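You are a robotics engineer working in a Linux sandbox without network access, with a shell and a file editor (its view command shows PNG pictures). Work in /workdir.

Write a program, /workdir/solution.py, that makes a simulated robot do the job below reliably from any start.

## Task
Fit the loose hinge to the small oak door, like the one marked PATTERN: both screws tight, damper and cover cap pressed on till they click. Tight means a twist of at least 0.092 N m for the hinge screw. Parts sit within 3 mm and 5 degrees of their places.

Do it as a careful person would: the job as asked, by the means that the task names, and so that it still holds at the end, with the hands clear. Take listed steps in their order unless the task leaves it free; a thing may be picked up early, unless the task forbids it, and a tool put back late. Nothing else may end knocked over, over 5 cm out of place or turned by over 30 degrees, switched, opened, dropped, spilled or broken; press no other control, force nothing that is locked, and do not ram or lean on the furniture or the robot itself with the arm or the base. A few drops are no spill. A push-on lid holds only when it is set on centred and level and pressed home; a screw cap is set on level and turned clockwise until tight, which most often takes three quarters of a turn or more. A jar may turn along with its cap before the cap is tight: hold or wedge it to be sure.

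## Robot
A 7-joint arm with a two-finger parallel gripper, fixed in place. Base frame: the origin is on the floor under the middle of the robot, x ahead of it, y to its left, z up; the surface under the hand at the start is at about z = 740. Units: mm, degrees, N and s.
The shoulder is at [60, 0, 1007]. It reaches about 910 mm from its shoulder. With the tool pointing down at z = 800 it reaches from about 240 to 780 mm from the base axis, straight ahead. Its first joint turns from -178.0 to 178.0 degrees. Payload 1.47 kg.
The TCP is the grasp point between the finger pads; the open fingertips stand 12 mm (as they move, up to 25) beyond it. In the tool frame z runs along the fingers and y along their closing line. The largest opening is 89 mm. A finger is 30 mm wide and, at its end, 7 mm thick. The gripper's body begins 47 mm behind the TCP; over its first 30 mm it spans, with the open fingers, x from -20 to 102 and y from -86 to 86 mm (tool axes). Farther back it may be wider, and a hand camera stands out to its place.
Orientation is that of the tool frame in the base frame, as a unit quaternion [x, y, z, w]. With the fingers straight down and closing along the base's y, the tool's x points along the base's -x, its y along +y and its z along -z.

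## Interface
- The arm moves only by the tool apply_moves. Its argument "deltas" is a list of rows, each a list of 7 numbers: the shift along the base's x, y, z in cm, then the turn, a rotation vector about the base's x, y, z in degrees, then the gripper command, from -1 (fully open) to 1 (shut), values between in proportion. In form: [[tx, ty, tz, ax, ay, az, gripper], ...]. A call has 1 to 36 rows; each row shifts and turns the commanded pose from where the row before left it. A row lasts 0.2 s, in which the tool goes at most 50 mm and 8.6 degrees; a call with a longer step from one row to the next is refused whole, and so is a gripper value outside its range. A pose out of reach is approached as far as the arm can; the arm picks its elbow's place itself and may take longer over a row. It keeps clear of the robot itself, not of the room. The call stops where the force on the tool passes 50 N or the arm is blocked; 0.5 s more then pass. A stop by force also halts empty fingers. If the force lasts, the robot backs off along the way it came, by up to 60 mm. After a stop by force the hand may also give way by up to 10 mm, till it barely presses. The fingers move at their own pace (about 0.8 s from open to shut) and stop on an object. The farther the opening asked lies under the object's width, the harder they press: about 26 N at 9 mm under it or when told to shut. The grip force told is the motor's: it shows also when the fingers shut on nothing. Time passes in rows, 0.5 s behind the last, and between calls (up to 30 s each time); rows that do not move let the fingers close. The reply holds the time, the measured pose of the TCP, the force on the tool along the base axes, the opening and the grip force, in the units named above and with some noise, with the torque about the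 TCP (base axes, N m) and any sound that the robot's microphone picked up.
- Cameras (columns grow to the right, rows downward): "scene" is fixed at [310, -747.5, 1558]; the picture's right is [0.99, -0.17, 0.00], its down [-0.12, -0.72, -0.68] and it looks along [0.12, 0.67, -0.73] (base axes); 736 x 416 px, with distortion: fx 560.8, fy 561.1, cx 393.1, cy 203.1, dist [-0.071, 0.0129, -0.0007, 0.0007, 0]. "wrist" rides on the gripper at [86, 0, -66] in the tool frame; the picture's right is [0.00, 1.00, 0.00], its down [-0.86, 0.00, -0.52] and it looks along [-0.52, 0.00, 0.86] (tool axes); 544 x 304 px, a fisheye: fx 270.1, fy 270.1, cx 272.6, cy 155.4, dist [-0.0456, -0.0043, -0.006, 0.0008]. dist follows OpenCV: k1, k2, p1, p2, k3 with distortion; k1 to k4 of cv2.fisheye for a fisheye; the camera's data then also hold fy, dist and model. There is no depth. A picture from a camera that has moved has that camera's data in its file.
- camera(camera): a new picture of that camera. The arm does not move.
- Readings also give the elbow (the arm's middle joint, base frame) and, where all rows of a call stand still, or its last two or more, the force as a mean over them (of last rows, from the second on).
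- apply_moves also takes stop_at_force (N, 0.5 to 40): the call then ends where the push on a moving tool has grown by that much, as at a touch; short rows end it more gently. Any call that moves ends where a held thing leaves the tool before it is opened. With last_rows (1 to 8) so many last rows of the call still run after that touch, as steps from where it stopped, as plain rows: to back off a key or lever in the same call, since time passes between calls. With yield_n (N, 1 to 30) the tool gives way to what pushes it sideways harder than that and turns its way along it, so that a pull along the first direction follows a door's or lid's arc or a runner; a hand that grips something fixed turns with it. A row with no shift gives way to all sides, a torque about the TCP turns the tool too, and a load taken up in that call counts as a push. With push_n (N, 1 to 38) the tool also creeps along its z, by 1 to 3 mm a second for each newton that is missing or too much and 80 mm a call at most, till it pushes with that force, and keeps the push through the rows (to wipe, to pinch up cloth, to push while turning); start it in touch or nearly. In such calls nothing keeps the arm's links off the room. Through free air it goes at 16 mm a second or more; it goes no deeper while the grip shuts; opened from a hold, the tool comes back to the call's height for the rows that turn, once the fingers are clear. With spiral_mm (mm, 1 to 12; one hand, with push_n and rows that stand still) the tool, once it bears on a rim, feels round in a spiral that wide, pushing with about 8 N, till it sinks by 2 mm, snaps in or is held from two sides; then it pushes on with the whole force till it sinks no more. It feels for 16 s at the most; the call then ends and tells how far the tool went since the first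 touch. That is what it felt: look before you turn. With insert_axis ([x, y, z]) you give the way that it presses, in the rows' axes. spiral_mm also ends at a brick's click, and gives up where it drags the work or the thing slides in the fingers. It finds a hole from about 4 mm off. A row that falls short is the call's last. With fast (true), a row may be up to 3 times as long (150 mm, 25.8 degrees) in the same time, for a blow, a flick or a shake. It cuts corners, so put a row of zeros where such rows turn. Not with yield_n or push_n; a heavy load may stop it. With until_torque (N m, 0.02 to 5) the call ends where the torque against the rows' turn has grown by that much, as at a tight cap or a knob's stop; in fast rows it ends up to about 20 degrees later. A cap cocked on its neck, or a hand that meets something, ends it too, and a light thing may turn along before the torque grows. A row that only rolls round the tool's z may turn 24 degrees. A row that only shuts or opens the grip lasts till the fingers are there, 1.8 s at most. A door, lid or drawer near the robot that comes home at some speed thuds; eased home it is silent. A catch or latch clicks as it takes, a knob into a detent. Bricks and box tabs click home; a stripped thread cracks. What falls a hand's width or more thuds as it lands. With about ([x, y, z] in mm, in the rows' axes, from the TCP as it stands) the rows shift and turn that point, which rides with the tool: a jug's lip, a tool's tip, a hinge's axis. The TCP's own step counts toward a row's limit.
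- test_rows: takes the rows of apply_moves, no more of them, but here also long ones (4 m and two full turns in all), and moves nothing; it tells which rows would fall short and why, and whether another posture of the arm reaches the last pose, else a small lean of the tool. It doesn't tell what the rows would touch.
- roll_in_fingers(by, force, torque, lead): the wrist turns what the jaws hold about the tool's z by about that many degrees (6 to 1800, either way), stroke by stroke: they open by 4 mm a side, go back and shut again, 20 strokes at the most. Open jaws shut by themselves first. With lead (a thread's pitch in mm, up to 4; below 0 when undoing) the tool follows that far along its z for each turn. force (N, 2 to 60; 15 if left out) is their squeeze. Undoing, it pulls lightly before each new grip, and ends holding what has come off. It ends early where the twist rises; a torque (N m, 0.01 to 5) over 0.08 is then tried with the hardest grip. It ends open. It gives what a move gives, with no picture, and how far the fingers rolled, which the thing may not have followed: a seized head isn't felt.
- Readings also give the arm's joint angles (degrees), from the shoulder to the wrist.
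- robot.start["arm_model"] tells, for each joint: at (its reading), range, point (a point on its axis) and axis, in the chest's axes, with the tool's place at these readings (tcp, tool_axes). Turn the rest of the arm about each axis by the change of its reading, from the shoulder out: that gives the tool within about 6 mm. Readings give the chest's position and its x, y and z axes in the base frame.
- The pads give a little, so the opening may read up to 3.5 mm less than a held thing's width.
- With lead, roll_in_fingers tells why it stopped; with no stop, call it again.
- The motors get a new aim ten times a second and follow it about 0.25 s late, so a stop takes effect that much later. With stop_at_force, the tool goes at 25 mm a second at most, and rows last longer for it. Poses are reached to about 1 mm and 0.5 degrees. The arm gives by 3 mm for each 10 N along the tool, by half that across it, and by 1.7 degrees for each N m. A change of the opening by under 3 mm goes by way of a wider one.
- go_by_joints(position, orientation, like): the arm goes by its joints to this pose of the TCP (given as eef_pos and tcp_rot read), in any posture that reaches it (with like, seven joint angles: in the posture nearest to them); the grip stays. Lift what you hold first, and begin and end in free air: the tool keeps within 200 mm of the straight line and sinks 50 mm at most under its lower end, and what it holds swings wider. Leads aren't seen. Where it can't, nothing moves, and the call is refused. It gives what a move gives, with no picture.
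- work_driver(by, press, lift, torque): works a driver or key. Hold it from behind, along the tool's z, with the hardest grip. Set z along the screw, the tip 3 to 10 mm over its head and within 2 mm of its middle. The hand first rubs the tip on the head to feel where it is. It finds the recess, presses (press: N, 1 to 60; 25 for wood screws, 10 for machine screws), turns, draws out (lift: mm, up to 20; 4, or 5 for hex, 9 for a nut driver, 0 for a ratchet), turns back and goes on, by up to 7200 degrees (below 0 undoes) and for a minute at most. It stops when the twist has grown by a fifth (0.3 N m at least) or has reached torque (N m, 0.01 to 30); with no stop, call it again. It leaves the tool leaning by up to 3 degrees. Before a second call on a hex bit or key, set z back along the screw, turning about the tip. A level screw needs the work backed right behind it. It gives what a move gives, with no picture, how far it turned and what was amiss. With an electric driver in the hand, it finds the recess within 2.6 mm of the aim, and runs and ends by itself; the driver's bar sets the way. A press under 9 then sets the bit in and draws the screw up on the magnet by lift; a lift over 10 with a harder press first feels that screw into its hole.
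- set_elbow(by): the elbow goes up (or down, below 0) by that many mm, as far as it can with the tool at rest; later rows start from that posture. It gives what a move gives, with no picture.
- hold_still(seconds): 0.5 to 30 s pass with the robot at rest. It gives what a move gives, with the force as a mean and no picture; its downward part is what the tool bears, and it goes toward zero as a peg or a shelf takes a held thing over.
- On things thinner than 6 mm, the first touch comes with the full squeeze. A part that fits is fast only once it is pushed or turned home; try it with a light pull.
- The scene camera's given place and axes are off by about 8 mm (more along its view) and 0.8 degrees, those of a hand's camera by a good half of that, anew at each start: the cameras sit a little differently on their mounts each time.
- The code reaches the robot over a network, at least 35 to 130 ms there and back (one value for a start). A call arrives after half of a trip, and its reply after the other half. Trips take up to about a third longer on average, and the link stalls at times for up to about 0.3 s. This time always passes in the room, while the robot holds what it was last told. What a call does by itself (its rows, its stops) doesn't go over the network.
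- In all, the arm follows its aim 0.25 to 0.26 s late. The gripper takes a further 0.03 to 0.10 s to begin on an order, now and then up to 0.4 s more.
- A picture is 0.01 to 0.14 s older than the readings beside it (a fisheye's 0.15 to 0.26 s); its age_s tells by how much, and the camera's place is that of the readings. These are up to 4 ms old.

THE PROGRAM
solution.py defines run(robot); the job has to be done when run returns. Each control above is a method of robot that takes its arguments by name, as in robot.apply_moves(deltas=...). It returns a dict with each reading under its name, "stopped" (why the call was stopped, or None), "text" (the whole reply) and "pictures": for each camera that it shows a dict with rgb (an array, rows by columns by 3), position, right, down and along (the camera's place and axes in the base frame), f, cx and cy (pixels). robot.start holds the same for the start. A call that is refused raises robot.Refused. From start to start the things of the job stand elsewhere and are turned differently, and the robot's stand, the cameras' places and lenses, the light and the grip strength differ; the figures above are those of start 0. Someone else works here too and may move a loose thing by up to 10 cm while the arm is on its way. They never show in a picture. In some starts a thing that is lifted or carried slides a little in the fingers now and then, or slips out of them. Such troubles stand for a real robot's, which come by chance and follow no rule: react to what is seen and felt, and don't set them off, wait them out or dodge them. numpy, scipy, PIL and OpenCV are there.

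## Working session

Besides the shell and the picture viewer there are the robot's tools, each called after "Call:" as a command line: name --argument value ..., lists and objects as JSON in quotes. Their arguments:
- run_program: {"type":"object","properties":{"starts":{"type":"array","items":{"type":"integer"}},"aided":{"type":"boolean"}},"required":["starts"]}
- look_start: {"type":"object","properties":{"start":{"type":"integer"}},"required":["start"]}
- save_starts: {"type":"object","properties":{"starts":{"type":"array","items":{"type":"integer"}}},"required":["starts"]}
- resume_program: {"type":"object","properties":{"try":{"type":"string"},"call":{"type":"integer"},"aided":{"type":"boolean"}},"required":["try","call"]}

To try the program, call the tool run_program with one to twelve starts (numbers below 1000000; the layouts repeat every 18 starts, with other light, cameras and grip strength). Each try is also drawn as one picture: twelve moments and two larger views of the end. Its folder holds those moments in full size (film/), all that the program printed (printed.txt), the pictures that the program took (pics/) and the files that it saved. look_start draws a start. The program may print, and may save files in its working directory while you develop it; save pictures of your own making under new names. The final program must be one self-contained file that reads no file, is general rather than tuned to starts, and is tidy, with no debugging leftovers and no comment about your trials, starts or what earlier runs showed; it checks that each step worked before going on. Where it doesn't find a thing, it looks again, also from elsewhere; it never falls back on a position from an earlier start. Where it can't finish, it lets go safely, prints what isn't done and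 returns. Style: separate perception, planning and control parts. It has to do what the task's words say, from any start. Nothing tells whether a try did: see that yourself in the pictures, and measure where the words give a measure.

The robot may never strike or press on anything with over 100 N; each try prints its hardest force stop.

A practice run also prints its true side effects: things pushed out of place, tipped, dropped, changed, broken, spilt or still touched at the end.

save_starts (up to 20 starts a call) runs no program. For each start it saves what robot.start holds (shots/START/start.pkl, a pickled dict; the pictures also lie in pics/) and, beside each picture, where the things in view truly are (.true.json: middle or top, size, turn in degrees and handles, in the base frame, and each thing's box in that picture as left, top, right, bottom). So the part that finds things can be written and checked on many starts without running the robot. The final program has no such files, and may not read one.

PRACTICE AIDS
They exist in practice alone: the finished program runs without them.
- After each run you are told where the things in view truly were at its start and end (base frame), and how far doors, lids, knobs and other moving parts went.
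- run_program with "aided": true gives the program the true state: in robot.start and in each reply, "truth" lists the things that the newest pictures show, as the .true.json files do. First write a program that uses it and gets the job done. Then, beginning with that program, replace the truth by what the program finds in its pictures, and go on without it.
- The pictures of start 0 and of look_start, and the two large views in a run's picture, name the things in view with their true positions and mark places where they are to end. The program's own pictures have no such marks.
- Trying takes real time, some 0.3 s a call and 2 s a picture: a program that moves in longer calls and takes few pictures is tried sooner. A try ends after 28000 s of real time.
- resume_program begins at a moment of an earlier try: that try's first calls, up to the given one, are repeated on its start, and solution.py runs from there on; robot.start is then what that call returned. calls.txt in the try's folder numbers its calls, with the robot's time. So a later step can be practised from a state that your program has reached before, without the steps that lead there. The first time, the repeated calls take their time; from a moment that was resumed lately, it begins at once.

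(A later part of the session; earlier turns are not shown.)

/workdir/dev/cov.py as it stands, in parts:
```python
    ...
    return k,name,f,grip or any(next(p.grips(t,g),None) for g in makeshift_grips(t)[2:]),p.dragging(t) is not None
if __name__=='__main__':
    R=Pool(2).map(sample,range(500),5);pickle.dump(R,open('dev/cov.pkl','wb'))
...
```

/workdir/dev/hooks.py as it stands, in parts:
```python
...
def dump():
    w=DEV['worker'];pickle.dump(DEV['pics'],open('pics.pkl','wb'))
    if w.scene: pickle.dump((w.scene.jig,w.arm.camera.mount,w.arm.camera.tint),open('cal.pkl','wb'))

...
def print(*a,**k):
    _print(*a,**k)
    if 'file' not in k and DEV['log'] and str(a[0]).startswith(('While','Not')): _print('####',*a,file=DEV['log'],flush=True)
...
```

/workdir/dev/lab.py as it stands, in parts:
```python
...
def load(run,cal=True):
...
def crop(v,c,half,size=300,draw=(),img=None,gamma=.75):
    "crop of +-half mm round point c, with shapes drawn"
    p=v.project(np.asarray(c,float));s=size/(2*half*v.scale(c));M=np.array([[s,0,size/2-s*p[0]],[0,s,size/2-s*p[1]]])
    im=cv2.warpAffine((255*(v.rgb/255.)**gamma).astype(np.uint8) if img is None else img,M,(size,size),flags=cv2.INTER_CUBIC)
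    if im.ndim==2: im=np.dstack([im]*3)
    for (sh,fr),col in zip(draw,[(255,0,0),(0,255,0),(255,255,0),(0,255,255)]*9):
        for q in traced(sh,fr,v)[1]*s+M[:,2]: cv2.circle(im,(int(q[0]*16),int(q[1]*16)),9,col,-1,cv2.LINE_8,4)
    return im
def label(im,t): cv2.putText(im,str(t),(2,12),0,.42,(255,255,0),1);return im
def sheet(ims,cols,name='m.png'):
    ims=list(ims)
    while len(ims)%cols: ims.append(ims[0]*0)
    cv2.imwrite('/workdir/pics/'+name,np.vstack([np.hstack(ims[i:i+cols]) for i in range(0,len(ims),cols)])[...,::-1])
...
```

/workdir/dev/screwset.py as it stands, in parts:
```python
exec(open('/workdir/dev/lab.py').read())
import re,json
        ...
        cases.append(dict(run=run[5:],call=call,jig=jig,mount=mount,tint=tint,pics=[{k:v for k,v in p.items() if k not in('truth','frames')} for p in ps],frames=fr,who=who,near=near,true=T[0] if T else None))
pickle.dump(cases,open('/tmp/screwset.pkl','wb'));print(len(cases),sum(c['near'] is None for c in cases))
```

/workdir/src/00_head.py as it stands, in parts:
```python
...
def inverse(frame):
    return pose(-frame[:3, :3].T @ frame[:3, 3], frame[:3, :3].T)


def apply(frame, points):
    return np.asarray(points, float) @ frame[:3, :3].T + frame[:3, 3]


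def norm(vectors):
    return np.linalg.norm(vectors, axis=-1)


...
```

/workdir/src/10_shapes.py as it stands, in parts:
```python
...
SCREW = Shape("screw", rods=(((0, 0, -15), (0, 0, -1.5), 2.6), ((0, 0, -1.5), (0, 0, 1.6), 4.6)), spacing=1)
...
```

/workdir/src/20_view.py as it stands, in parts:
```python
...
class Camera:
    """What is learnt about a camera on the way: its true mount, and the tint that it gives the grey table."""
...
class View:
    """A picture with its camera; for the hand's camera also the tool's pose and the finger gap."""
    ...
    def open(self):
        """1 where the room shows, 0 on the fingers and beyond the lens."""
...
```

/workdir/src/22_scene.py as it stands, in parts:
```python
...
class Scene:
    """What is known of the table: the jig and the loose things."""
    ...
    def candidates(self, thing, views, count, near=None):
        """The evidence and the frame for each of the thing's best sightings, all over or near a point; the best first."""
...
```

```bash
cd /workdir && cat src/50_job.py src/90_run.py; cat src/10_shapes.py | sed -n 90,198p; cat src/40_arm.py
```

```text
# ======================================================================================================================
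# The job
# ======================================================================================================================

LEAD, THREAD, RECESS = 2.0, 10, 3   # the screw's advance in a turn, its way in, and the depth of its cross
HEAD = 2                            # from the middle of the screw's head to its top
TIGHT = 0.25                        # N m, with a good margin over what the hinge screw needs
PATIENCE = 2000                     # s after which a step is not begun anew


def helix(frame, turns, hold, push=0.0, floor=-np.inf):
    """Tool poses that turn a screw in from its frame, pressing on by push mm but sinking no lower than floor."""
    return [frame @ shift(z=max(floor, LEAD * (angle - turns[0]) / 360 - push)) @ turn(z=angle) @ hold for angle in turns]


class Job:
    """The steps of fitting the hinge. Each checks its own result and may be run again after a Trouble."""

    def __init__(self, worker):
        self.worker, self.arm, self.scene = worker, worker.arm, worker.scene
        self.cup = self.scene.jig @ HINGE_PLACE
        self.holes = {screw: self.scene.jig @ place for screw, place in zip(self.scene.screws, SCREW_PLACES)}
        self.proud = {}        # how far each started screw still stands out
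        self.down = set()      # the screws that the fingers have run down
        self.fast = set()      # the screws that are tight and the clips that have clicked
        self.vain_fetches = 0  # how often in a row the screw could not be got into the hand

    def fits_at(self, thing, frame):
        """A test of whether a hold lets the hand put the thing in that frame and open there."""
        planner = self.worker.planner(thing)
        return lambda hold: planner.free([frame @ hold, shift(z=HOVER) @ frame @ hold], GRIPS[thing.shape][0].width + 10).all()

    def hinge_sits(self, skew):
        """Whether the hinge is seen to be in its hole, and less than skew out of square."""
        self.worker.locate(self.scene.hinge)
        frame = self.scene.hinge.frame
        return distance(frame, self.cup) < 2 and angle_between(frame[:3, 0], self.cup[:3, 0]) < skew

    def seat_hinge(self):
        worker, hinge = self.worker, self.scene.hinge
        for _ in range(4):
            if self.hinge_sits(2.5):
                return
            worker.fetch(hinge, self.fits_at(hinge, self.cup))
            worker.insert(self.cup, 15, 8, 2)
            worker.release()
        raise Trouble("the hinge does not sit square in its hole")

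    def square_hinge(self):
        """Setting the screws turns the hinge within their play; fingers that close on its arm turn it back."""
        arm, hinge = self.arm, self.scene.hinge
        for grip in itertools.islice(self.worker.planner(hinge).grips(replace(hinge, frame=self.cup), SQUARING_GRIPS), 3):
            if self.hinge_sits(1):
                return
            tool, opening = self.cup @ grip.hold, grip.width + grip.spare
            arm.grip(opening)
            self.worker.travel(backed_off(tool, HOVER))
            if arm.move(tool, step=4, stop_at_force=6):
                arm.move(0, opening)
            arm.lift(HOVER, step=12)

    def check_hinge(self):
        if not self.hinge_sits(4):
            raise Trouble("the hinge does not sit square in its hole")

    def bites(self):
        """Whether the held screw withstands a light pull."""
        seated = self.arm.tool
        self.arm.move(shift(z=2.5) @ seated, rest=3)
        load = self.arm.load
        self.arm.move(seated)
        return load < -2

    def start_screw(self, screw, hole):
        """Set a screw into its hole and turn it with the fingers until its thread bites."""
        worker, planner, mouth = self.worker, self.worker.planner(screw), shift(z=THREAD) @ hole
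        self.vain_fetches += 1
        worker.locate(screw)
        worker.fetch(screw, lambda hold: len(planner.stroke(mouth, hold, 18)) > 5)
        self.vain_fetches = 0
        turns = planner.stroke(mouth, worker.hold, 18)[:19]
        if len(turns) < 3:
            raise Trouble("the screw cannot be turned as it is held")
        mouth, turns = mouth @ turn(z=turns[0]), turns - turns[0]
        for place in worker.approaches(mouth, 14):
            height = worker.lower(place, 6, 3)
            if abs(height) < 1.6:
                self.proud[screw] = THREAD - LEAD * np.ptp(turns) / 360
                self.arm.move(*helix(place, turns, worker.hold, push=2 - height))
                if self.bites():
                    return worker.release(8, 14)
                del self.proud[screw]
                self.arm.move(*helix(shift(z=6) @ place, turns, worker.hold)[::-1])

    def finger_stroke(self, screw, hole):
        """The most upright hold, clear of the flange, with which the fingers can turn the screw, and its turns."""
        planner = self.worker.planner(screw)
        choices = [(0, inset) for inset in SCREW_INSETS] + [(pitch, SCREW_INSETS[0]) for pitch in range(5, 31, 5)]
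        holds = [shift(z=-0.5) @ pinch(0, *choice) for choice in choices]
        strokes = [planner.stroke(hole, hold, 15)[:19] for hold in holds]
        best = np.argmax([len(turns) * 0.97 ** pitch for turns, (pitch, _) in zip(strokes, choices)])
        if len(strokes[best]) < 3:
            raise Trouble("the fingers cannot turn the screw there")
        return holds[best], strokes[best]

    def feel_head(self, screw, hole, above):
        """Measure with the shut fingertips how far the screw stands out."""
        self.arm.move(above, 3)
        self.arm.touch(THREAD + 8)
        tips = inverse(hole) @ self.arm.tool @ shift(z=fingertip(0))
        self.proud[screw] = tips[:3, 3] @ tips[:3, 2] / tips[2, 2] - HEAD
        screw.frame = shift(z=self.proud[screw]) @ hole
        self.arm.move(above, 15)
        if self.proud[screw] < -1.5:
            del self.proud[screw]
            raise Trouble("the screw is not in its hole")

    def run_down(self, screw, hole):
        """Turn the started screw in with the fingers, as long as they get a good hold of its head."""
        hold, turns = self.finger_stroke(screw, hole)
        upright = hold[2, 2] < -0.9999
        swing, least, sunk = (20, 2, 3.5) if upright else (8.4, 3.5, 5.8)
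        turns = turns[::2] if upright else turns
        above = shift(z=THREAD + 8) @ hole @ turn(z=turns[0]) @ hold
        self.worker.travel(above)
        for _ in range(4):
            before = self.proud[screw]
            with suppress(Slip):
                for proud in np.arange(before, max(least, before - 6), -LEAD * np.ptp(turns) / 360):
                    height = max(0, proud - sunk)
                    back = [shift(z=height + 4) @ hole @ turn(z=angle) @ hold for angle in turns[::-1]]
                    forth = helix(shift(z=height) @ hole, turns, hold, 1, -height)
                    self.arm.move(shift(z=-4) @ back[-1], 0, *forth, 15, *back, step=4, swing=swing)
            self.arm.lift(8)
            self.feel_head(screw, hole, above)
            if not least + 1 < self.proud[screw] < before - 0.5:
                return

    def take_out(self, screw, hole):
        """Turn a started screw out again with the fingers, and put it aside."""
        hold, turns = self.finger_stroke(screw, hole)
        self.down.discard(screw)
        self.arm.grip(15)
        self.worker.travel(shift(z=THREAD + 8) @ hole @ turn(z=turns[-1]) @ hold)
        while self.proud[screw] < THREAD + 2:
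            level = shift(z=max(0, min(self.proud[screw], THREAD) - 5)) @ hole
            back, forth = helix(level, turns[::-1], hold), helix(shift(z=5) @ level, turns, hold)
            self.arm.move(back[0], 0, *back, 15, *forth, step=4)
            self.proud[screw] += LEAD * np.ptp(turns) / 360
        screw.frame = shift(z=THREAD) @ hole
        del self.proud[screw]
        self.worker.rearrange(screw)

    def uncover(self, screw):
        """Take the hinge off again, and bring a screw that has rolled under its arm into the open."""
        for started in list(self.proud):
            self.take_out(started, self.holes[started])
        if self.hinge_sits(180):
            self.worker.rearrange(self.scene.hinge)
        self.worker.locate(screw)
        self.worker.rearrange(screw)
        self.vain_fetches = 0

    def set_screws(self, count):
        """Start the screws and run them down, until the first count of them are."""
        while screw := next((screw for screw in self.scene.screws[:count] if screw not in self.down), None):
            if self.vain_fetches > 1 + len(self.proud) and screw.frame is not None and distance(screw.frame, self.cup) < 60:
                self.uncover(screw)
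            if not self.proud:
                self.seat_hinge()   # until a screw holds it, any mishap may have shifted it
            if screw not in self.proud:
                self.start_screw(screw, self.holes[screw])
            self.arm.grip(15)
            self.run_down(screw, self.holes[screw])
            self.down.add(screw)

    def drive(self, screw, hole):
        """Turn the screw with the held screwdriver, in quarter turns, until the twist says that it is tight."""
        worker, proud = self.worker, max(0, self.proud[screw])
        self.proud[screw] = min(proud + 2, THREAD)   # should this try fail, the next allows for a higher head
        bottom = shift(z=HEAD - RECESS) @ hole
        turns = worker.planner().stroke(bottom, worker.hold, 27)
        if len(turns) < 13:
            raise Trouble("the screwdriver cannot be turned as it is held")
        turns = turns[len(turns) // 2 - 6:][:13]
        bottom, turns, clear = bottom @ turn(z=turns[0]), turns - turns[0], proud + RECESS + 3
        for place in worker.approaches(bottom, 14):
            for _ in range(int(4 * (proud + 1.5) / LEAD)):
                height = worker.lower(place, clear, 4)
                if not -2 < height < proud + RECESS + 1:
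                    break
                if not self.arm.move(*helix(place, turns, worker.hold, 3 - height), swing=3.8, until_torque=TIGHT):
                    self.fast.add(screw)
                    return self.arm.lift(14, step=4)
                engaged = (worker.held_frame - place)[2, 3] < proud + 1
                self.arm.move(*helix(shift(z=clear + 1) @ place, turns, worker.hold)[::-1], step=4)
                if not engaged:
                    break

    def tighten(self):
        def suits(hold):
            """Room for the strokes, and reach to put the screwdriver back even after it has slid down in the fingers."""
            return (all(len(planner.stroke(self.holes[screw], hold, 27)) > 14 for screw in loose)
                    and planner.stand(shift(z=20) @ hold) is not None)

        worker, driver = self.worker, self.scene.driver
        planner, loose = worker.planner(driver), [screw for screw in self.holes if screw not in self.fast]
        if not loose:
            return
        worker.locate(driver)
        worker.fetch(driver, suits)
        worker.draw_out()
        for screw in loose:
            self.drive(screw, self.holes[screw])

    def put_driver_back(self):
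        worker, driver = self.worker, self.scene.driver
        if worker.held:
            worker.park()
        for _ in range(3):
            worker.locate(driver)
            if distance(driver.frame, self.scene.jig @ DRIVER_PLACE) < 4:
                return
            worker.rearrange(driver)
        raise Trouble("the screwdriver is not in its stand")

    def clip_on(self, clip, offset):
        """Press the damper or the cap onto the hinge's arm until it clicks, and see that it stays."""
        worker, seat = self.worker, self.scene.hinge.frame @ offset
        if clip not in self.fast:
            worker.locate(clip)
            worker.fetch(clip, self.fits_at(clip, seat))
            clicks = self.arm.clicks
            for place in worker.approaches(seat, 24):
                worker.lower(place, 11, 20)
                if self.arm.clicks > clicks:
                    break
            self.fast.add(clip)
            worker.release()
        if not shows(worker.look_at(clip.middle, 160, 2), clip.shape, seat):
            self.fast.remove(clip)
            raise Trouble(f"the {clip.shape.name} did not stay on")

    def steps(self):
        return [("seat the hinge", self.seat_hinge),
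                ("set the first screw", partial(self.set_screws, 1)),
                ("set the second screw", partial(self.set_screws, 2)),
                ("square the hinge", self.square_hinge),
                ("tighten the screws", self.tighten),
                ("put the screwdriver back", self.put_driver_back),
                ("check the fixed hinge", self.check_hinge),
                ("press the damper on", partial(self.clip_on, self.scene.damper, DAMPER_PLACE)),
                ("press the cover cap on", partial(self.clip_on, self.scene.cap, CAP_PLACE))]


def persist(worker, name, step, tries=15):
    """Run a step until it works, with the hand made empty and clear before each new try; False if it never does."""
    deadline = worker.arm.reading["clock"] + PATIENCE
    for attempt in range(tries):
        if worker.arm.reading["clock"] > deadline:
            break
        try:
            if attempt:
                worker.recover()
            step()
            return True
        except (Trouble, worker.arm.robot.Refused, ValueError) as trouble:   # the last where the pictures allow no fit
            print(f"While trying to {name}: {trouble}.")
    return False


def run(robot):
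    worker = Worker(robot)
    home = worker.arm.tool
    if not persist(worker, "find the work", worker.get_bearings, 2):
        print("Not done: the whole job.")
        return
    undone = list(itertools.dropwhile(lambda step: persist(worker, *step), Job(worker).steps()))
    persist(worker, "withdraw", partial(worker.withdraw, home), 3)
    print(f"Not done: {', '.join(name for name, _ in undone)}." if undone else "The hinge is fitted.")
    points = line(first, last, spacing)
    return (points[1:] + points[:-1]) / 2, unit(np.diff(points, axis=0))


def facet_edges(hull, eye):
    """The strokes along a convex body's outline and along the level creases of its upper half, as seen from the eye."""
    facing, upward = hull.equations @ (*eye, 1) > 0, hull.equations[:, 2]
    first, last = (hull.points[np.roll(hull.simplices, by, 1)] for by in (1, 2))
    level = (np.abs(first - last)[..., 2] < 0.1) & (first[..., 2] > hull.points[:, 2].mean())
    crease = level & (upward[:, None] > upward[hull.neighbors] + 0.01)
    shown = facing[:, None] & (crease | ~facing[hull.neighbors])
    return [stroke(*ends, 2) for ends in zip(first[shown], last[shown])]


def circle(axis, radius, spacing):
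    """Points round the origin and the directions along the circle."""
    axis = unit(np.asarray(axis, float))
    angles = np.linspace(0, 360, max(12, int(2 * np.pi * radius / spacing)), endpoint=False)
    spokes = rot(angles[:, None] * axis) @ unit(np.cross(axis, Y))
    return radius * spokes, np.cross(axis, spokes)


def box_points(box, spacing):
    return lattice(*(line(low, high, spacing) for low, high in np.reshape(box, (3, 2)))).reshape(-1, 3)


def over(points, boxes, margin=0):
    """Which of the points lie over any of the boxes, widened by the margin."""
    x, y, _ = points.T
    return np.min([np.max([box[0] - x, x - box[1], box[2] - y, y - box[3]], 0) for box in boxes], 0) < margin


# The jig's frame has its origin on the table under the door's cup hole, y towards the PATTERN hinge, z up.
TABLE_HEIGHT = 740
JIG = Shape("jig", spacing=6, rings=((0, 0, 30.5, 17.1), (6, 24, 30.5, 2.3), (6, -24, 30.5, 2.3)), boxes=(
    (-22.6, 124.8, -58.2, 238.2, 12, 30.4),   # door
    (-86, 141.3, -75.3, 255.3, 1.2, 12),      # base board
    (-85.3, -64.6, -75, 255, 12, 38.2),       # front rail
    (124.9, 140.7, -75, 255, 12, 28),         # back rail
    (10.3, 90.3, -75, -59, 12, 30.5),         # side blocks
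    (10.3, 90.3, 238.8, 255, 12, 30.5),
    (38.5, 62.5, -75.3, -46, 31.5, 33.5),     # clamps
    (38.5, 62.5, 225.6, 255.3, 31.5, 33.5),
    (-84.8, 56.5, -155.3, -104.8, 1, 13.8),   # stand of the screwdriver
    (15.5, 56, -155, -105, 13.8, 60.4),
    (5, 145.8, 290, 350.6, 1.2, 6),           # rest for the hinge
    (35.2, 50.5, 290, 350.6, 6, 22.4)))
CUP_RADIUS, CUP_FLOOR, FLANGE_STEP = 17.5, 19, 3.6
TABLE = (-355, 465, -400, 425)
KEEP_OUT = ((68, 176, -600, -199, 0, 19), (69, 165, -600, -204, 0, 42), (69, 130, -600, -303, 0, 54),   # the lamp board
            (197, 415, -600, -242, 0, 330))                                                            # and its sign
GLINTING = ((36, 65, -77, -44), (36, 65, 223, 257), (-22, 20, 144, 216))   # the clamps and the pattern's flange
# Where a part that slips out would be hard to get at: the cups, the hinges, the slot behind the front rail, the stand.
PITFALLS = ((-22, 20, -20, 20), (-22, 20, 160, 200), (-95, 25, -40, 40), (-95, 25, 140, 220), (-70, -20, -75, 255),
            (-90, 90, -190, -75), (0, 75, -170, -90))
WAYPOINTS = ((-120, -60, 0), (-120, 80, 0), (-120, 270, 0), (45, 0, 0), (45, 80, 0), (60, 260, 0), (120, -60, 0))
HINGE_PLACE, PATTERN_PLACE = shift(0, 0, 31.5), shift(0, 180, 31.5)
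SCREW_PLACES = shift(6, 24, 35), shift(6, -24, 35)
DRIVER_PLACE, STAND_DEPTH = shift(35.5, -130, 6) @ turn(z=22.5), 54
SWAY = (-25, 96, -190, -70, 235, 235)   # covers the screwdriver where it sticks, leaning any way, in the mouth of its stand

# The hinge's frame has its origin in the middle of the cup, level with the flange's underside; the arm points to -x.
HINGE = Shape("hinge", rods=(((0, 0, 0), (0, 0, 0.7), 18.7),),
              bulk=(((0, 0, -11.5), (0, 0, 0), 17), ((-4, -2, 8.8), (-15, -2, 8.8), 4), ((-4, 2, 8.8), (-15, 2, 8.8), 4)),
              boxes=((-90, -15.1, -9, 9, 8.2, 21.1), (-3.2, 16.1, -32.1, -9.2, 0.6, 1.5), (-3.2, 16.1, 9.2, 32.1, 0.6, 1.5),
                     (10.8, 16.1, -9.2, 9.2, 0.6, 1.5)),
              rings=((-31, 0, 21.1, 3.5), (-70, 0, 21.1, 3.5), (-50, 0, 21.4, 3.6), (6, 24, 1.5, 2.7), (6, -24, 1.5, 2.7)))
SCREW = Shape("screw", rods=(((0, 0, -15), (0, 0, -1.5), 2.6), ((0, 0, -1.5), (0, 0, 1.6), 4.6)), spacing=1)
DAMPER = Shape("damper", rods=(((14, 0, 15), (27, 0, 15), 2.8), ((27, 0, 15), (30, 0, 15), 4.3)), boxes=(
    (-13.9, 13.9, -11.9, 11.9, 9.6, 20.3), (-13.9, 13.9, -11.9, -9.6, 0, 9.6), (-13.9, 13.9, 9.6, 11.9, 0, 9.6)))
CAP = Shape("cover cap", boxes=(
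    (-16.8, 16.8, -11.8, 11.8, 8.6, 12.3), (-16.8, 16.8, -11.8, -9.9, 0, 8.6), (-16.8, 16.8, 9.9, 11.8, 0, 8.6)))
HANDLE = np.array([rot(angle * Z) @ (radius, 0, z) for angle in np.arange(22.5, 360, 45)
                   for z, radius in ((101.8, 12.4), (112, 14.4), (161.2, 14.7), (171.4, 11.9), (174.4, 7))])
DRIVER = Shape("screwdriver", rods=(((0, 0, 0), (0, 0, 80), 2.8), ((0, 0, 82), (0, 0, 102.6), 10.3)),
               bulk=(((0, 0, 103), (0, 0, 174), 14),), hull=ConvexHull(HANDLE))
DAMPER_PLACE, CAP_PLACE = shift(-31, 0, 12.6), shift(-70, 0, 12.6)

# How each thing can rest on a level surface; upright first, upside down last.
SCREW_LYING, DRIVER_LYING, UPSIDE_DOWN = turn(y=80), turn(y=90), turn(x=180)
CLIP_RESTS = (turn(), turn(y=-90), turn(x=90), turn(x=-90), UPSIDE_DOWN)
RESTS = {HINGE: (turn(y=-14),), SCREW: (turn(), SCREW_LYING), DAMPER: CLIP_RESTS, CAP: CLIP_RESTS, DRIVER: (DRIVER_LYING,)}

CAMERA_TILT = 31.1
CAMERA_MOUNT = shift(86, 0, -66) @ turn(y=-CAMERA_TILT) @ turn(z=90)
FULL_GAP = 89


def fingertip(gap):
    """How far the fingertips stand beyond the TCP."""
    return np.interp(gap, [24, 40, 60, FULL_GAP], [25, 24, 20.7, 12])


def finger_boxes(gap):
    tip, inner = fingertip(gap), gap / 2
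    return [(-15, 15, *sorted((side * inner, side * (inner + thickness))), tip - far, tip - near)
            for side in (1, -1) for thickness, near, far in ((7, 0, 11), (14, 11, 42), (21, 42, 58), (42, 58, 80))]


@cache
def hand_points(gap):
    """Points of the fingers, their links, the gripper's body with its camera, and the wrist."""
    links = 58 + gap / 3
    body = ((-9, 9, -links, links, -77, -40), (-32, 32, -56, 56, -100, -46), (-40, 40, -56, 56, -185, -100),
            (-61, -30, -20, 20, -125, -84), (37, 114, -16, 16, -135, -66), (-41, 41, -41, 41, -300, -185))
    return np.concatenate([box_points(box, 4 + (box[3] - box[2]) / 3) for box in finger_boxes(gap)]
                          + [box_points(box, 21) for box in body])


# ======================================================================================================================
# Control
# ======================================================================================================================

class Arm:
    """Moves the hand, and keeps track of the pose and the opening that it was last told."""

    def __init__(self, robot):
        self.robot, self.reading, self.camera = robot, robot.start, Camera()
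        self.aim, self.opening, self.holding, self.clicks = self.tool, FULL_GAP, False, 0

    @property
    def tool(self):
        return pose(self.reading["eef_pos"], Rotation.from_quat(self.reading["tcp_rot"]).as_matrix())

    @property
    def gap(self):
        return self.reading["finger_gap"]

    @property
    def empty(self):
        """Whether the fingers have shut on nothing."""
        return self.gap < 1.5

    @property
    def angles(self):
        return self.reading["joint angles"]

    @property
    def load(self):
        """The upward force on the hand."""
        return self.reading.get("mean force", self.reading["wrist_force"])[2]

    def _take(self, reply, poses, guarded=False):
        """Take in the reply to a move through the poses; True where it went to its end."""
        self.reading, stopped = reply, reply["stopped"]
        self.clicks += any(sound in reply.get("heard", "") for sound in ("snap", "click"))
        lost = "left the tool" in (stopped or "") or (self.holding and self.empty)
        self.holding = self.opening == 0 and not self.empty
        if not (stopped or lost or "out of reach" in reply["text"]):
            self.aim = poses[-1]
            return True
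        tool = self.tool
        passed = [self.aim] + [step for pair in zip([self.aim, *poses], poses) for step in between(*pair, 6)]
        nearest = min(passed, key=lambda step: distance(step, tool) + 40 * np.linalg.norm((step - tool)[:3, :3]))
        self.aim = nearest if "the row's line" in (stopped or "") else tool
        if lost:
            raise Slip("it slipped out of the fingers")
        if not (stopped and guarded):
            raise Shortfall(f"the arm did not get there ({stopped or 'out of reach'})")
        return False

    def move(self, *path, step=45, swing=8.4, rest=0, **guard):
        """Follow a path of poses and finger openings, in rows of at most step mm and swing degrees, then rest some rows.

        Returns False where the guard ended the move early.
        """
        states = [(self.aim, self.opening)]
        for goal in path:
            tool, opening = states[-1]
            if np.isscalar(goal):
                states.append((tool, goal))
            else:
                count = max(distance(tool, goal) / step, norm(rotvec(goal[:3, :3] @ tool[:3, :3].T)) / swing)
                states += [(passed, opening) for passed in between(tool, goal, int(np.ceil(count - 1e-3)))]
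        states += states[-1:] * rest
        for at in range(1, len(states), 36):
            tools, openings = zip(*states[at:at + 36])
            rows = [[*((last - first)[:3, 3] / 10).tolist(), *rotvec(last[:3, :3] @ first[:3, :3].T).tolist(),
                     float(np.clip(1 - 2 * opening / FULL_GAP, -1, 1))]
                    for first, last, opening in zip([self.aim, *tools], tools, openings)]
            self.opening = openings[-1]
            if not self._take(self.robot.apply_moves(deltas=rows, **guard), tools, bool(guard)):
                return False
        return True

    def swing(self, path, postures):
        """Follow a path by the joints. Where that is refused, do so in halves, and take the shortest stretches in rows."""
        self.move(path[0])
        try:
            self._take(self.robot.go_by_joints(position=path[-1][:3, 3].tolist(), like=postures[-1].tolist(),
                                               orientation=Rotation.from_matrix(path[-1][:3, :3]).as_quat().tolist()), path)
        except self.robot.Refused:
            if (half := len(path) // 2) < 6:
                self.move(*path[::3], path[-1])
            else:
                self.swing(path[:half + 1], postures[:half + 1])
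                self.swing(path[half:], postures[half:])

    def lift(self, height, **options):
        return self.move(shift(z=height) @ self.aim, **options)

    def touch(self, depth, force=4):
        """Go down slowly by at most depth; True at a touch.

        Each stop shifts the commanded pose a little, unannounced; so the aim is first drawn towards the measured pose.
        """
        start, self.aim = self.aim, between(self.aim, self.tool, 2)[0]
        return not self.move(shift(z=-1) @ start, shift(z=-depth) @ start, step=max(0.6, depth / 28), stop_at_force=force)

    def grip(self, opening):
        if opening != self.opening:
            self.move(opening)

    def look(self):
        self.move(self.aim, rest=1)
        return View(self.robot.camera(camera="wrist")["pictures"]["wrist"], self.camera, self.reading["eef_pos"], self.gap)

    def overview(self):
        return View(self.robot.camera(camera="scene")["pictures"]["scene"], Camera())
```

```bash
cd /workdir && cat > dev/screweval.py <<'EOF'
import os;os.environ['OMP_NUM_THREADS']=os.environ['OPENBLAS_NUM_THREADS']='1'
exec(open('/workdir/dev/lab.py').read())
cv2.setNumThreads(1)
cases=pickle.load(open('/tmp/screwset.pkl','rb'))
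def setup(c):
    cam=Camera();cam.mount=c['mount'];cam.tint=c['tint']
    V=[View(p,cam,p['read']['eef_pos'],p['read']['finger_gap']) for p in c['pics']]
    s=Scene(c['jig'])
    for t,f in zip([*s.parts,s.driver],c['frames']): t.frame=f
    return s,V,s.screws[c['who']]
def one(i):
    c=cases[i];s,V,t=setup(c);t0=time.time()
    try: r=s.candidates(t,V,3 if c['near'] is not None else (5 if len(V)<6 else 8),c['near'])
    except Exception as e: print(i,repr(e));r=[]
    return [(sc,apply(f,SCREW.middle)) for sc,f in r],time.time()-t0
if __name__=='__main__':
    import multiprocessing as mp
    idx=eval(sys.argv[2]) if len(sys.argv)>2 else range(len(cases))
    with mp.Pool(2) as p: R=dict(zip(idx,p.map(one,idx,1)))
    pickle.dump(R,open(sys.argv[1],'wb'))
EOF
time python3 dev/screweval.py /tmp/se0.pkl "range(0,431,40)"; python3 -c "
import pickle
R=pickle.load(open('/tmp/se0.pkl','rb'));print([round(r[1],1) for r in R.values()])"
```

```text
[0.5, 0.9, 0.6, 0.9, 0.9, 0.5, 0.5, 0.5, 1.8, 0.6, 0.1]
real	0m5.183s
user	0m8.213s
sys	0m0.470s
```

```bash
cd /workdir && time python3 dev/screweval.py /tmp/se0.pkl; cat > dev/screwrep.py <<'EOF'
exec(open('/workdir/dev/lab.py').read())
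cases=pickle.load(open('/tmp/screwset.pkl','rb'))
Rs=[pickle.load(open(f,'rb')) for f in sys.argv[1:]]
def summ(c,r):
    good=[(k,s) for k,(s,p) in enumerate(r) if c['true'] is not None and norm(p-c['true'])<(4 if c['near'] is not None else 12)]
    bad=[(s,p) for s,p in r if c['true'] is None or norm(p-c['true'])>=(4 if c['near'] is not None else 12)]
    return (good[0] if good else (-1,0)),(bad[0] if bad else (0,None))
stat=np.zeros((len(Rs),6),int)
for i,c in enumerate(cases):
    if any(i not in R for R in Rs): continue
    J=inverse(c['jig']);inview=c['true'] is not None and (c['near'] is None or norm((c['true']-c['near'])[:2])<26)
    S=[summ(c,R[i][0]) for R in Rs];flag=False
    for k,(g,b) in enumerate(S):
        if c['near'] is not None:
            f=[inview and (g[0]!=0),inview and g[1]<1.4,b[0]>1.05 and g[0]!=0,b[0]>1.4 and g[0]!=0,0,0]
        else: f=[0,0,0,0,inview and g[0]!=0,inview and not 0<=g[0]<(2 if len(c['pics'])<6 else 4)]
        stat[k]+=np.array(f,int);flag|=any(f)
    if flag: print(i,c['run'],c['call'],len(c['pics']),'near',None if c['near'] is None else apply(J,c['near']).round(),'true',None if c['true'] is None else apply(J,c['true']).round(),'|',' | '.join(f"{g[0]} {g[1]:.2f} bad {b[0]:.2f} {None if b[1] is None else apply(J,b[1]).round()}" for g,b in S))
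print('notfirst, unsure, false>1.05, false>1.4, far notfirst, far missed');print(stat)
EOF
python3 dev/screwrep.py /tmp/se0.pkl | cut -c1-170
```

```text
186 052_start79 106 3 near [-124.  -75.    8.] true [-123.  -74.    8.] | -1 0.00 bad 0.00 None
191 052_start79 189 3 near [-139. -146.    4.] true [-141. -146.    3.] | -1 0.00 bad 1.55 [-147. -144.    8.]
219 057_start92 133 3 near [ 6. 23. 38.] true [  3. -84.   3.] | -1 0.00 bad 1.15 [ 7. 27. 34.]
272 061_start128 164 4 near None true [112. -92.   3.] | 1 1.45 bad 2.13 [-36. 337.   4.]
343 071_start161 252 3 near [-40.  38.  21.] true [-42.  31.  15.] | -1 0.00 bad 0.00 None
344 071_start161 264 4 near None true [-42.  31.  15.] | -1 0.00 bad 0.97 [ 6. 29. 34.]
345 071_start161 273 3 near [ 6. 29. 34.] true [-42.  31.  15.] | -1 0.00 bad 1.18 [ 7. 28. 34.]
348 071_start161 325 3 near [-43.  31.  16.] true [-42.  31.  15.] | 0 1.26 bad 0.00 None
349 071_start161 334 3 near [ 8. 28. 34.] true [-42.  31.  15.] | -1 0.00 bad 1.16 [ 7. 28. 34.]
354 071_start161 416 3 near [-42.  45.  16.] true [-42.  43.  15.] | 0 1.38 bad 0.00 None
355 071_start161 428 4 near None true [-42.  43.  15.] | -1 0.00 bad 1.00 [ 5. 28. 34.]
356 071_start161 437 3 near [ 5. 28. 34.] true [-42.  43.  15.] | -1 0.00 bad 1.17 [ 7. 28. 34.]
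363 071_start161 607 3 near [-39. -35.  16.] true [-38. -27.  15.] | -1 0.00 bad 1.47 [-40. -22.  20.]
366 071_start161 730 3 near [-50.  20.  17.] true [-41.  15.  15.] | -1 0.00 bad 0.00 None
367 071_start161 742 4 near None true [-41.  15.  15.] | -1 0.00 bad 0.84 [-32. 417.   4.]
370 071_start161 792 10 near None true [-41.  15.  15.] | 1 0.87 bad 0.88 [ 8. 28. 34.]
371 071_start161 803 3 near [ 8. 28. 34.] true [-41.  15.  15.] | -1 0.00 bad 1.19 [ 7. 28. 34.]
378 072_start161 120 3 near [ 6. 24. 38.] true [-37.   7.  15.] | -1 0.00 bad 1.10 [ 6. 28. 34.]
379 072_start161 132 4 near None true [-37.   7.  15.] | -1 0.00 bad 1.04 [ 6. 29. 34.]
380 072_start161 141 3 near [ 6. 29. 34.] true [-37.   7.  15.] | -1 0.00 bad 1.17 [ 8. 28. 34.]
382 072_start161 186 10 near None true [-37.   7.  15.] | -1 0.00 bad 0.83 [ 8. 28. 34.]
383 072_start161 196 3 near [ 8. 28. 34.] true [-37.   7.  15.] | -1 0.00 bad 1.22 [ 8. 28. 34.]
386 072_start161 250 10 near None true [-37.   7.  15.] | -1 0.00 bad 0.75 [ 8. 28. 34.]
388 072_start161 301 4 near None true [-37.   7.  15.] | -1 0.00 bad 1.03 [ 6. 28. 34.]
393 072_start161 694 3 near [-38.   6.  16.] true [-37.   7.  15.] | 0 1.35 bad 0.00 None
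395 072_start161 743 3 near [-38.   6.  16.] true [-37.   7.  15.] | 0 1.09 bad 0.00 None
414 074_start161 158 4 near None true [-47.  25.  15.] | -1 0.00 bad 1.30 [-121. -206.    8.]
415 074_start161 167 3 near [ 6. 28. 34.] true [-47.  25.  15.] | -1 0.00 bad 1.08 [ 8. 27. 34.]
417 074_start161 212 10 near None true [-47.  25.  15.] | 3 0.67 bad 1.25 [-119. -206.    8.]
418 074_start161 222 3 near [ 8. 28. 34.] true [-47.  25.  15.] | -1 0.00 bad 1.19 [ 9. 27. 34.]
419 074_start161 231 3 near [-47.  24.  16.] true [-47.  25.  15.] | 0 1.17 bad 0.00 None
422 074_start161 285 10 near None true [-47.  25.  15.] | 1 0.84 bad 1.20 [-118. -205.    8.]
423 074_start161 295 3 near [-46.  24.  16.] true [-47.  25.  15.] | 0 1.19 bad 0.00 None
425 074_start161 358 4 near None true [-47.  25.  15.] | -1 0.00 bad 1.06 [-121. -206.    8.]
427 074_start161 482 3 near [-45.  24.  16.] true [-47.  25.  15.] | 0 1.17 bad 0.00 None
notfirst, unsure, false>1.05, false>1.4, far notfirst, far missed
[[ 5 12 12  2 13  9]]
real	2m32.035s
user	4m56.520s
sys	0m4.245s
```

```bash
cd /workdir && cat > /tmp/q.py <<'EOF'
exec(open('/workdir/dev/lab.py').read())
cases=pickle.load(open('/tmp/screwset.pkl','rb'));R=pickle.load(open('/tmp/se0.pkl','rb'))
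for i,c in enumerate(cases):
    if c['true'] is None: continue
    t=apply(inverse(c['jig']),c['true'])
    if t[2]>11: print(i,c['run'],c['call'],len(c['pics']),c['near'] is None,t.round(),[(round(s,2),round(float(norm(p-c['true'])),1)) for s,p in R[i][0]][:4])
EOF
python3 /tmp/q.py
cat > /tmp/q2.py <<'EOF'
exec(open('/workdir/dev/screweval.py').read().split("if __name__")[0])
ims=[]
for i in (343,363,419,383,191):
    c=cases[i];s,V,t=setup(c)
    p=c['true'] if i!=383 else c['near']
    ims+= [label(crop(v,p,35,260),f"{i}") for v in V]
for i in (344,414):
    c=cases[i];s,V,t=setup(c)
    ims+= [label(crop(v,c['true'],35,260),f"{i}") for v in V]
sheet(ims,6)
EOF
python3 /tmp/q2.py
```

```text
13 043_start46 252 3 False [ 13. -20.  35.] [(np.float64(1.59), 1.8), (np.float64(1.55), 1.3)]
16 044_start57 158 3 False [-1. 30. 35.] [(np.float64(1.65), 1.0), (np.float64(1.65), 0.9)]
29 044_start64 197 3 False [  7. -23.  39.] [(np.float64(1.85), 1.5)]
30 044_start64 209 4 True [  7. -23.  39.] [(np.float64(1.62), 1.5), (np.float64(0.66), 364.2), (np.float64(0.56), 364.4), (np.float64(0.39), 506.3)]
31 044_start64 220 3 False [  7. -23.  39.] []
32 044_start64 229 3 False [  7. -23.  39.] []
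33 044_start64 259 10 True [  7. -23.  39.] [(np.float64(1.19), 2.9), (np.float64(0.55), 256.2), (np.float64(0.4), 634.1)]
34 044_start64 269 3 False [  7. -23.  39.] []
35 044_start64 280 3 False [  7. -23.  39.] []
36 044_start64 289 3 False [  7. -23.  39.] []
37 044_start64 319 10 True [  7. -23.  39.] [(np.float64(1.22), 2.0), (np.float64(0.32), 370.9), (np.float64(0.3), 423.9), (np.float64(0.29), 368.1)]
38 044_start64 331 3 False [  7. -23.  39.] []
39 044_start64 342 3 False [  7. -23.  39.] []
40 044_start64 353 3 False [  7. -23.  39.] [(np.float64(1.86), 1.7)]
41 044_start64 365 4 True [  7. -23.  39.] [(np.float64(1.62), 1.3), (np.float64(0.71), 365.6), (np.float64(0.68), 364.9)]
42 044_start64 376 3 False [  7. -23.  39.] []
43 044_start64 416 3 False [  7. -23.  39.] []
44 044_start64 429 3 False [  7. -23.  39.] [(np.float64(0.67), 246.9)]
45 044_start64 441 3 False [  7. -23.  39.] []
46 044_start64 485 3 False [  7. -23.  39.] [(np.float64(0.61), 245.8)]
47 044_start64 500 3 False [  7. -23.  39.] []
48 044_start64 518 3 False [  7. -23.  39.] [(np.float64(0.64), 249.9)]
49 044_start64 544 3 False [  7. -23.  39.] [(np.float64(0.58), 249.5)]
50 044_start64 589 3 False [  7. -23.  39.] []
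51 044_start64 598 3 False [  7. -23.  39.] []
52 044_start64 655 3 False [  7. -23.  39.] [(np.float64(0.67), 248.1)]
53 044_start64 668 3 False [  7. -23.  39.] []
54 044_start64 677 3 False [  7. -23.  39.] []
55 044_start64 690 3 False [  7. -23.  39.] [(np.float64(0.65), 246.4)]
56 044_start64 713 3 False [  7. -23.  39.] []
57 044_start64 722 3 False [  7. -23.  39.] []
58 044_start64 762 3 False [  7. -23.  39.] []
59 044_start64 777 3 False [  7. -23.  39.] []
60 044_start64 788 3 False [  7. -23.  39.] []
61 044_start64 797 3 False [  7. -23.  39.] []
62 044_start64 839 3 False [  7. -23.  39.] []
63 044_start64 858 3 False [  7. -23.  39.] [(np.float64(0.65), 246.8)]
64 044_start64 881 3 False [  7. -23.  39.] [(np.float64(2.06), 1.1)]
65 044_start64 892 3 False [  7. -23.  39.] []
66 044_start64 934 3 False [  7. -23.  39.] []
67 044_start64 986 3 False [  7. -23.  39.] []
68 044_start64 1001 3 False [  7. -23.  39.] []
69 044_start64 1014 3 False [  7. -23.  39.] [(np.float64(0.47), 244.3)]
70 044_start64 1030 3 False [  7. -23.  39.] [(np.float64(0.65), 247.3)]
71 044_start64 1057 3 False [  7. -23.  39.] []
72 044_start64 1121 3 False [  7. -23.  39.] []
73 044_start64 1136 3 False [  7. -23.  39.] []
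74 044_start64 1189 3 False [  7. -23.  39.] []
75 044_start64 1198 3 False [  7. -23.  39.] []
76 044_start64 1218 3 False [  7. -23.  39.] [(np.float64(0.61), 239.4)]
77 044_start64 1241 3 False [  7. -23.  39.] [(np.float64(2.11), 1.2)]
78 044_start64 1254 3 False [  7. -23.  39.] []
79 044_start64 1294 3 False [  7. -23.  39.] []
80 044_start64 1307 3 False [  7. -23.  39.] [(np.float64(0.65), 238.3)]
81 044_start64 1318 3 False [  7. -23.  39.] [(np.float64(0.62), 238.1)]
82 044_start64 1329 3 False [  7. -23.  39.] []
83 044_start64 1371 3 False [  7. -23.  39.] []
84 044_start64 1384 3 False [  7. -23.  39.] []
85 044_start64 1395 3 False [  7. -23.  39.] [(np.float64(0.54), 237.1)]
86 044_start64 1411 3 False [  7. -23.  39.] [(np.float64(0.75), 235.6)]
87 044_start64 1442 3 False [  7. -23.  39.] [(np.float64(0.57), 189.5)]
88 044_start64 1455 3 False [  7. -23.  39.] [(np.float64(0.45), 235.2)]
89 044_start64 1497 3 False [  7. -23.  39.] []
90 044_start64 1510 3 False [  7. -23.  39.] [(np.float64(0.65), 235.8)]
91 044_start64 1519 3 False [  7. -23.  39.] [(np.float64(0.59), 237.2)]
92 044_start64 1530 3 False [  7. -23.  39.] []
93 044_start64 1576 3 False [  7. -23.  39.] []
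94 044_start64 1604 3 False [  7. -23.  39.] []
95 044_start64 1620 3 False [  7. -23.  39.] [(np.float64(0.55), 235.6)]
96 044_start64 1658 3 False [  7. -23.  39.] []
97 044_start64 1814 3 False [  7. -23.  39.] []
98 044_start64 1866 3 False [  7. -23.  39.] []
99 044_start64 1875 3 False [  7. -23.  39.] []
100 044_start64 1886 3 False [  7. -23.  39.] []
101 044_start64 1983 3 False [  7. -23.  39.] [(np.float64(2.09), 1.2)]
102 044_start64 2051 3 False [  7. -23.  39.] [(np.float64(0.75), 236.4)]
103 044_start64 2062 3 False [  7. -23.  39.] []
104 044_start64 2101 3 False [  7. -23.  39.] []
105 044_start64 2169 3 False [  7. -23.  39.] [(np.float64(2.13), 1.2)]
106 044_start64 2362 3 False [  7. -23.  39.] [(np.float64(0.56), 189.4)]
107 044_start64 2392 3 False [  7. -23.  39.] []
108 044_start64 2405 3 False [  7. -23.  39.] []
109 044_start64 2516 3 False [  7. -23.  39.] [(np.float64(0.65), 189.1)]
110 044_start64 2568 3 False [  7. -23.  39.] [(np.float64(0.62), 237.0)]
111 044_start64 2579 3 False [  7. -23.  39.] []
112 044_start64 2650 3 False [  7. -23.  39.] [(np.float64(0.63), 189.5)]
113 044_start64 2853 3 False [  7. -23.  39.] [(np.float64(2.02), 1.5)]
114 044_start64 2905 3 False [  7. -23.  39.] []
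115 044_start64 2940 3 False [  7. -23.  39.] []
116 044_start64 3009 3 False [  7. -23.  39.] []
117 044_start64 3107 3 False [  7. -23.  39.] [(np.float64(0.59), 235.3)]
118 044_start64 3118 3 False [  7. -23.  39.] []
119 044_start64 3173 3 False [  7. -23.  39.] []
120 044_start64 3237 3 False [  7. -23.  39.] [(np.float64(2.1), 1.2)]
121 044_start64 3322 3 False [  7. -23.  39.] []
122 044_start64 3335 3 False [  7. -23.  39.] []
123 044_start64 3449 3 False [  7. -23.  39.] [(np.float64(0.6), 238.7)]
124 044_start64 3464 3 False [  7. -23.  39.] [(np.float64(0.65), 193.8)]
125 044_start64 3542 3 False [  7. -23.  39.] []
126 044_start64 3610 3 False [  7. -23.  39.] []
127 044_start64 3632 3 False [  7. -23.  39.] [(np.float64(0.67), 227.6)]
128 044_start64 3661 3 False [  7. -23.  39.] [(np.float64(0.99), 224.5), (np.float64(0.7), 227.7)]
129 044_start64 3735 3 False [  7. -23.  39.] [(np.float64(0.76), 228.1)]
130 044_start64 3755 3 False [  7. -23.  39.] [(np.float64(0.75), 216.2), (np.float64(0.64), 200.8)]
131 044_start64 3796 3 False [  7. -23.  39.] []
132 044_start64 3848 3 False [  7. -23.  39.] []
133 044_start64 3861 3 False [  7. -23.  39.] [(np.float64(0.74), 215.8), (np.float64(0.6), 200.6)]
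134 044_start64 3947 3 False [  7. -23.  39.] []
135 044_start64 3960 3 False [  7. -23.  39.] []
136 044_start64 3981 3 False [  7. -23.  39.] [(np.float64(0.77), 203.2), (np.float64(0.62), 194.2)]
137 044_start64 4010 3 False [  7. -23.  39.] [(np.float64(0.69), 203.0), (np.float64(0.65), 200.3)]
138 044_start64 4021 3 False [  7. -23.  39.] []
139 044_start64 4078 3 False [  7. -23.  39.] [(np.float64(0.68), 200.3), (np.float64(0.68), 200.4)]
140 044_start64 4091 3 False [  7. -23.  39.] []
141 044_start64 4100 3 False [  7. -23.  39.] []
142 044_start64 4167 3 False [  7. -23.  39.] []
143 044_start64 4176 3 False [  7. -23.  39.] []
144 044_start64 4191 3 False [  7. -23.  39.] [(np.float64(0.7), 206.0), (np.float64(0.65), 189.1)]
145 044_start64 4219 3 False [  7. -23.  39.] []
146 044_start64 4332 3 False [  7. -23.  39.] []
147 044_start64 4345 3 False [  7. -23.  39.] [(np.float64(0.76), 200.2), (np.float64(0.73), 199.9)]
148 044_start64 4375 3 False [  7. -23.  39.] []
149 044_start64 4389 3 False [  7. -23.  39.] [(np.float64(0.7), 206.3), (np.float64(0.65), 193.7)]
150 044_start64 4426 3 False [  7. -23.  39.] []
151 044_start64 4466 3 False [  7. -23.  39.] [(np.float64(0.63), 200.5)]
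152 044_start64 4533 3 False [  7. -23.  39.] [(np.float64(0.71), 203.2), (np.float64(0.68), 199.5)]
153 044_start64 4570 3 False [  7. -23.  39.] [(np.float64(0.65), 175.1), (np.float64(0.62), 205.0)]
154 044_start64 4662 3 False [  7. -23.  39.] [(np.float64(0.63), 202.7), (np.float64(0.49), 182.4)]
155 044_start64 4675 3 False [  7. -23.  39.] []
156 044_start64 4684 3 False [  7. -23.  39.] []
333 070_start161 133 3 False [ -2. -54.  34.] []
334 070_start161 145 4 True [ -2. -54.  34.] [(np.float64(1.96), 0.5), (np.float64(1.39), 179.1), (np.float64(0.63), 412.5), (np.float64(0.56), 414.7)]
335 070_start161 159 3 False [ -2. -54.  34.] [(np.float64(1.82), 0.5), (np.float64(1.55), 0.8)]
337 071_start161 126 3 False [-42. -22.  20.] [(np.float64(2.73), 1.3)]
338 071_start161 145 3 False [-38. -28.  15.] [(np.float64(1.9), 1.3)]
339 071_start161 165 3 False [-37. -42.  20.] [(np.float64(1.86), 1.1)]
340 071_start161 185 3 False [-41. -58.  15.] [(np.float64(1.57), 1.2)]
342 071_start161 234 3 False [-42.  24.  20.] [(np.float64(1.95), 1.0)]
343 071_start161 252 3 False [-42.  31.  15.] []
344 071_start161 264 4 True [-42.  31.  15.] [(np.float64(0.97), 51.9), (np.float64(0.82), 71.0)]
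345 071_start161 273 3 False [-42.  31.  15.] [(np.float64(1.18), 52.4)]
346 071_start161 286 3 False [-42.  31.  15.] [(np.float64(0.94), 78.0)]
347 071_start161 316 10 True [-42.  31.  15.] [(np.float64(0.98), 1.6), (np.float64(0.86), 53.4), (np.float64(0.64), 76.1), (np.float64(0.42), 628.4)]
348 071_start161 325 3 False [-42.  31.  15.] [(np.float64(1.26), 1.3)]
349 071_start161 334 3 False [-42.  31.  15.] [(np.float64(1.16), 52.5)]
350 071_start161 347 3 False [-42.  31.  15.] [(np.float64(0.95), 78.2)]
351 071_start161 356 3 False [-42.  31.  15.] []
352 071_start161 388 10 True [-42.  31.  15.] [(np.float64(1.06), 1.5), (np.float64(0.85), 52.2), (np.float64(0.68), 75.2), (np.float64(0.45), 307.5)]
353 071_start161 398 3 False [-42.  31.  15.] [(np.float64(1.46), 1.3)]
354 071_start161 416 3 False [-42.  43.  15.] [(np.float64(1.38), 1.1)]
355 071_start161 428 4 True [-42.  43.  15.] [(np.float64(1.0), 53.3), (np.float64(0.89), 78.9)]
356 071_start161 437 3 False [-42.  43.  15.] [(np.float64(1.17), 54.3)]
357 071_start161 448 3 False [-42.  43.  15.] [(np.float64(0.98), 86.8)]
358 071_start161 478 10 True [-42.  43.  15.] [(np.float64(0.86), 1.2), (np.float64(0.85), 54.5), (np.float64(0.78), 79.7)]
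359 071_start161 487 3 False [-42.  43.  15.] [(np.float64(1.69), 1.1)]
361 071_start161 565 3 False [-36. -27.  20.] [(np.float64(2.67), 1.5)]
362 071_start161 587 3 False [-36. -20.  15.] [(np.float64(1.55), 1.3)]
363 071_start161 607 3 False [-38. -27.  15.] [(np.float64(1.47), 7.6)]
364 071_start161 630 3 False [-38. -27.  15.] [(np.float64(1.79), 1.4)]
365 071_start161 652 3 False [-41. -51.  15.] [(np.float64(1.51), 1.2)]
366 071_start161 730 3 False [-41.  15.  15.] []
367 071_start161 742 4 True [-41.  15.  15.] [(np.float64(0.84), 402.4), (np.float64(0.8), 56.9), (np.float64(0.63), 221.0)]
368 071_start161 751 3 False [-41.  15.  15.] [(np.float64(0.72), 388.3)]
369 071_start161 762 3 False [-41.  15.  15.] [(np.float64(0.92), 64.5)]
370 071_start161 792 10 True [-41.  15.  15.] [(np.float64(0.88), 53.9), (np.float64(0.87), 1.9), (np.float64(0.74), 66.1), (np.float64(0.47), 333.6)]
371 071_start161 803 3 False [-41.  15.  15.] [(np.float64(1.19), 53.5)]
372 071_start161 812 3 False [-41.  15.  15.] [(np.float64(1.44), 1.8)]
373 071_start161 823 3 False [-41.  15.  15.] [(np.float64(1.46), 1.6)]
375 071_start161 881 3 False [-13. -26.  39.] [(np.float64(2.27), 0.8), (np.float64(0.96), 18.6)]
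376 071_start161 903 3 False [-15.  37.  35.] [(np.float64(2.11), 1.3), (np.float64(1.05), 25.0)]
378 072_start161 120 3 False [-37.   7.  15.] [(np.float64(1.1), 51.3)]
379 072_start161 132 4 True [-37.   7.  15.] [(np.float64(1.04), 51.9), (np.float64(0.84), 50.4)]
380 072_start161 141 3 False [-37.   7.  15.] [(np.float64(1.17), 52.9)]
381 072_start161 156 3 False [-37.   7.  15.] [(np.float64(0.97), 59.0)]
382 072_start161 186 10 True [-37.   7.  15.] [(np.float64(0.83), 53.0), (np.float64(0.66), 57.5), (np.float64(0.34), 636.9)]
383 072_start161 196 3 False [-37.   7.  15.] [(np.float64(1.22), 53.0), (np.float64(1.0), 54.2)]
384 072_start161 209 3 False [-37.   7.  15.] [(np.float64(0.89), 59.0)]
385 072_start161 218 3 False [-37.   7.  15.] []
386 072_start161 250 10 True [-37.   7.  15.] [(np.float64(0.75), 53.2), (np.float64(0.71), 50.0)]
387 072_start161 275 3 False [-37.   7.  15.] [(np.float64(1.0), 57.5)]
388 072_start161 301 4 True [-37.   7.  15.] [(np.float64(1.03), 51.8), (np.float64(0.89), 51.2)]
389 072_start161 438 3 False [-37.   7.  15.] []
390 072_start161 449 3 False [-37.   7.  15.] []
391 072_start161 619 3 False [-37.   7.  15.] [(np.float64(0.73), 283.7)]
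392 072_start161 630 3 False [-37.   7.  15.] []
393 072_start161 694 3 False [-37.   7.  15.] [(np.float64(1.35), 1.6)]
394 072_start161 703 3 False [-37.   7.  15.] []
395 072_start161 743 3 False [-37.   7.  15.] [(np.float64(1.09), 1.7)]
396 072_start161 752 3 False [-37.   7.  15.] []
397 072_start161 763 3 False [-37.   7.  15.] []
398 072_start161 772 3 False [-37.   7.  15.] []
399 072_start161 824 3 False [-37.   7.  15.] []
400 072_start161 833 3 False [-37.   7.  15.] []
401 072_start161 842 3 False [-37.   7.  15.] []
409 073_start161 351 3 False [-43. -19.  20.] [(np.float64(2.72), 1.0)]
410 073_start161 369 3 False [-44. -27.  15.] [(np.float64(2.06), 1.2), (np.float64(1.23), 1.1)]
411 073_start161 389 3 False [-41. -49.  15.] [(np.float64(1.82), 1.4), (np.float64(1.4), 1.4)]
413 074_start161 146 3 False [-47.  25.  15.] [(np.float64(1.04), 59.1)]
414 074_start161 158 4 True [-47.  25.  15.] [(np.float64(1.3), 242.7), (np.float64(1.19), 242.9), (np.float64(1.0), 57.8), (np.float64(0.85), 77.3)]
415 074_start161 167 3 False [-47.  25.  15.] [(np.float64(1.08), 57.9)]
416 074_start161 182 3 False [-47.  25.  15.] [(np.float64(0.98), 78.7)]
417 074_start161 212 10 True [-47.  25.  15.] [(np.float64(1.25), 241.9), (np.float64(0.79), 58.9), (np.float64(0.68), 76.6), (np.float64(0.67), 1.9)]
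418 074_start161 222 3 False [-47.  25.  15.] [(np.float64(1.19), 59.3)]
419 074_start161 231 3 False [-47.  25.  15.] [(np.float64(1.17), 1.7)]
420 074_start161 244 3 False [-47.  25.  15.] [(np.float64(0.93), 78.1)]
421 074_start161 253 3 False [-47.  25.  15.] []
422 074_start161 285 10 True [-47.  25.  15.] [(np.float64(1.2), 240.9), (np.float64(0.84), 2.4), (np.float64(0.8), 58.1), (np.float64(0.69), 77.3)]
423 074_start161 295 3 False [-47.  25.  15.] [(np.float64(1.19), 1.6)]
424 074_start161 330 3 False [-47.  25.  15.] []
425 074_start161 358 4 True [-47.  25.  15.] [(np.float64(1.06), 243.3), (np.float64(1.0), 57.2), (np.float64(0.87), 64.7), (np.float64(0.81), 250.1)]
426 074_start161 441 3 False [-47.  25.  15.] []
427 074_start161 482 3 False [-47.  25.  15.] [(np.float64(1.17), 1.7)]
428 074_start161 502 3 False [-47.  25.  15.] [(np.float64(1.01), 79.3)]
429 074_start161 511 3 False [-47.  25.  15.] []
430 074_start161 563 3 False [-47.  25.  15.] [(np.float64(1.04), 79.2)]
```

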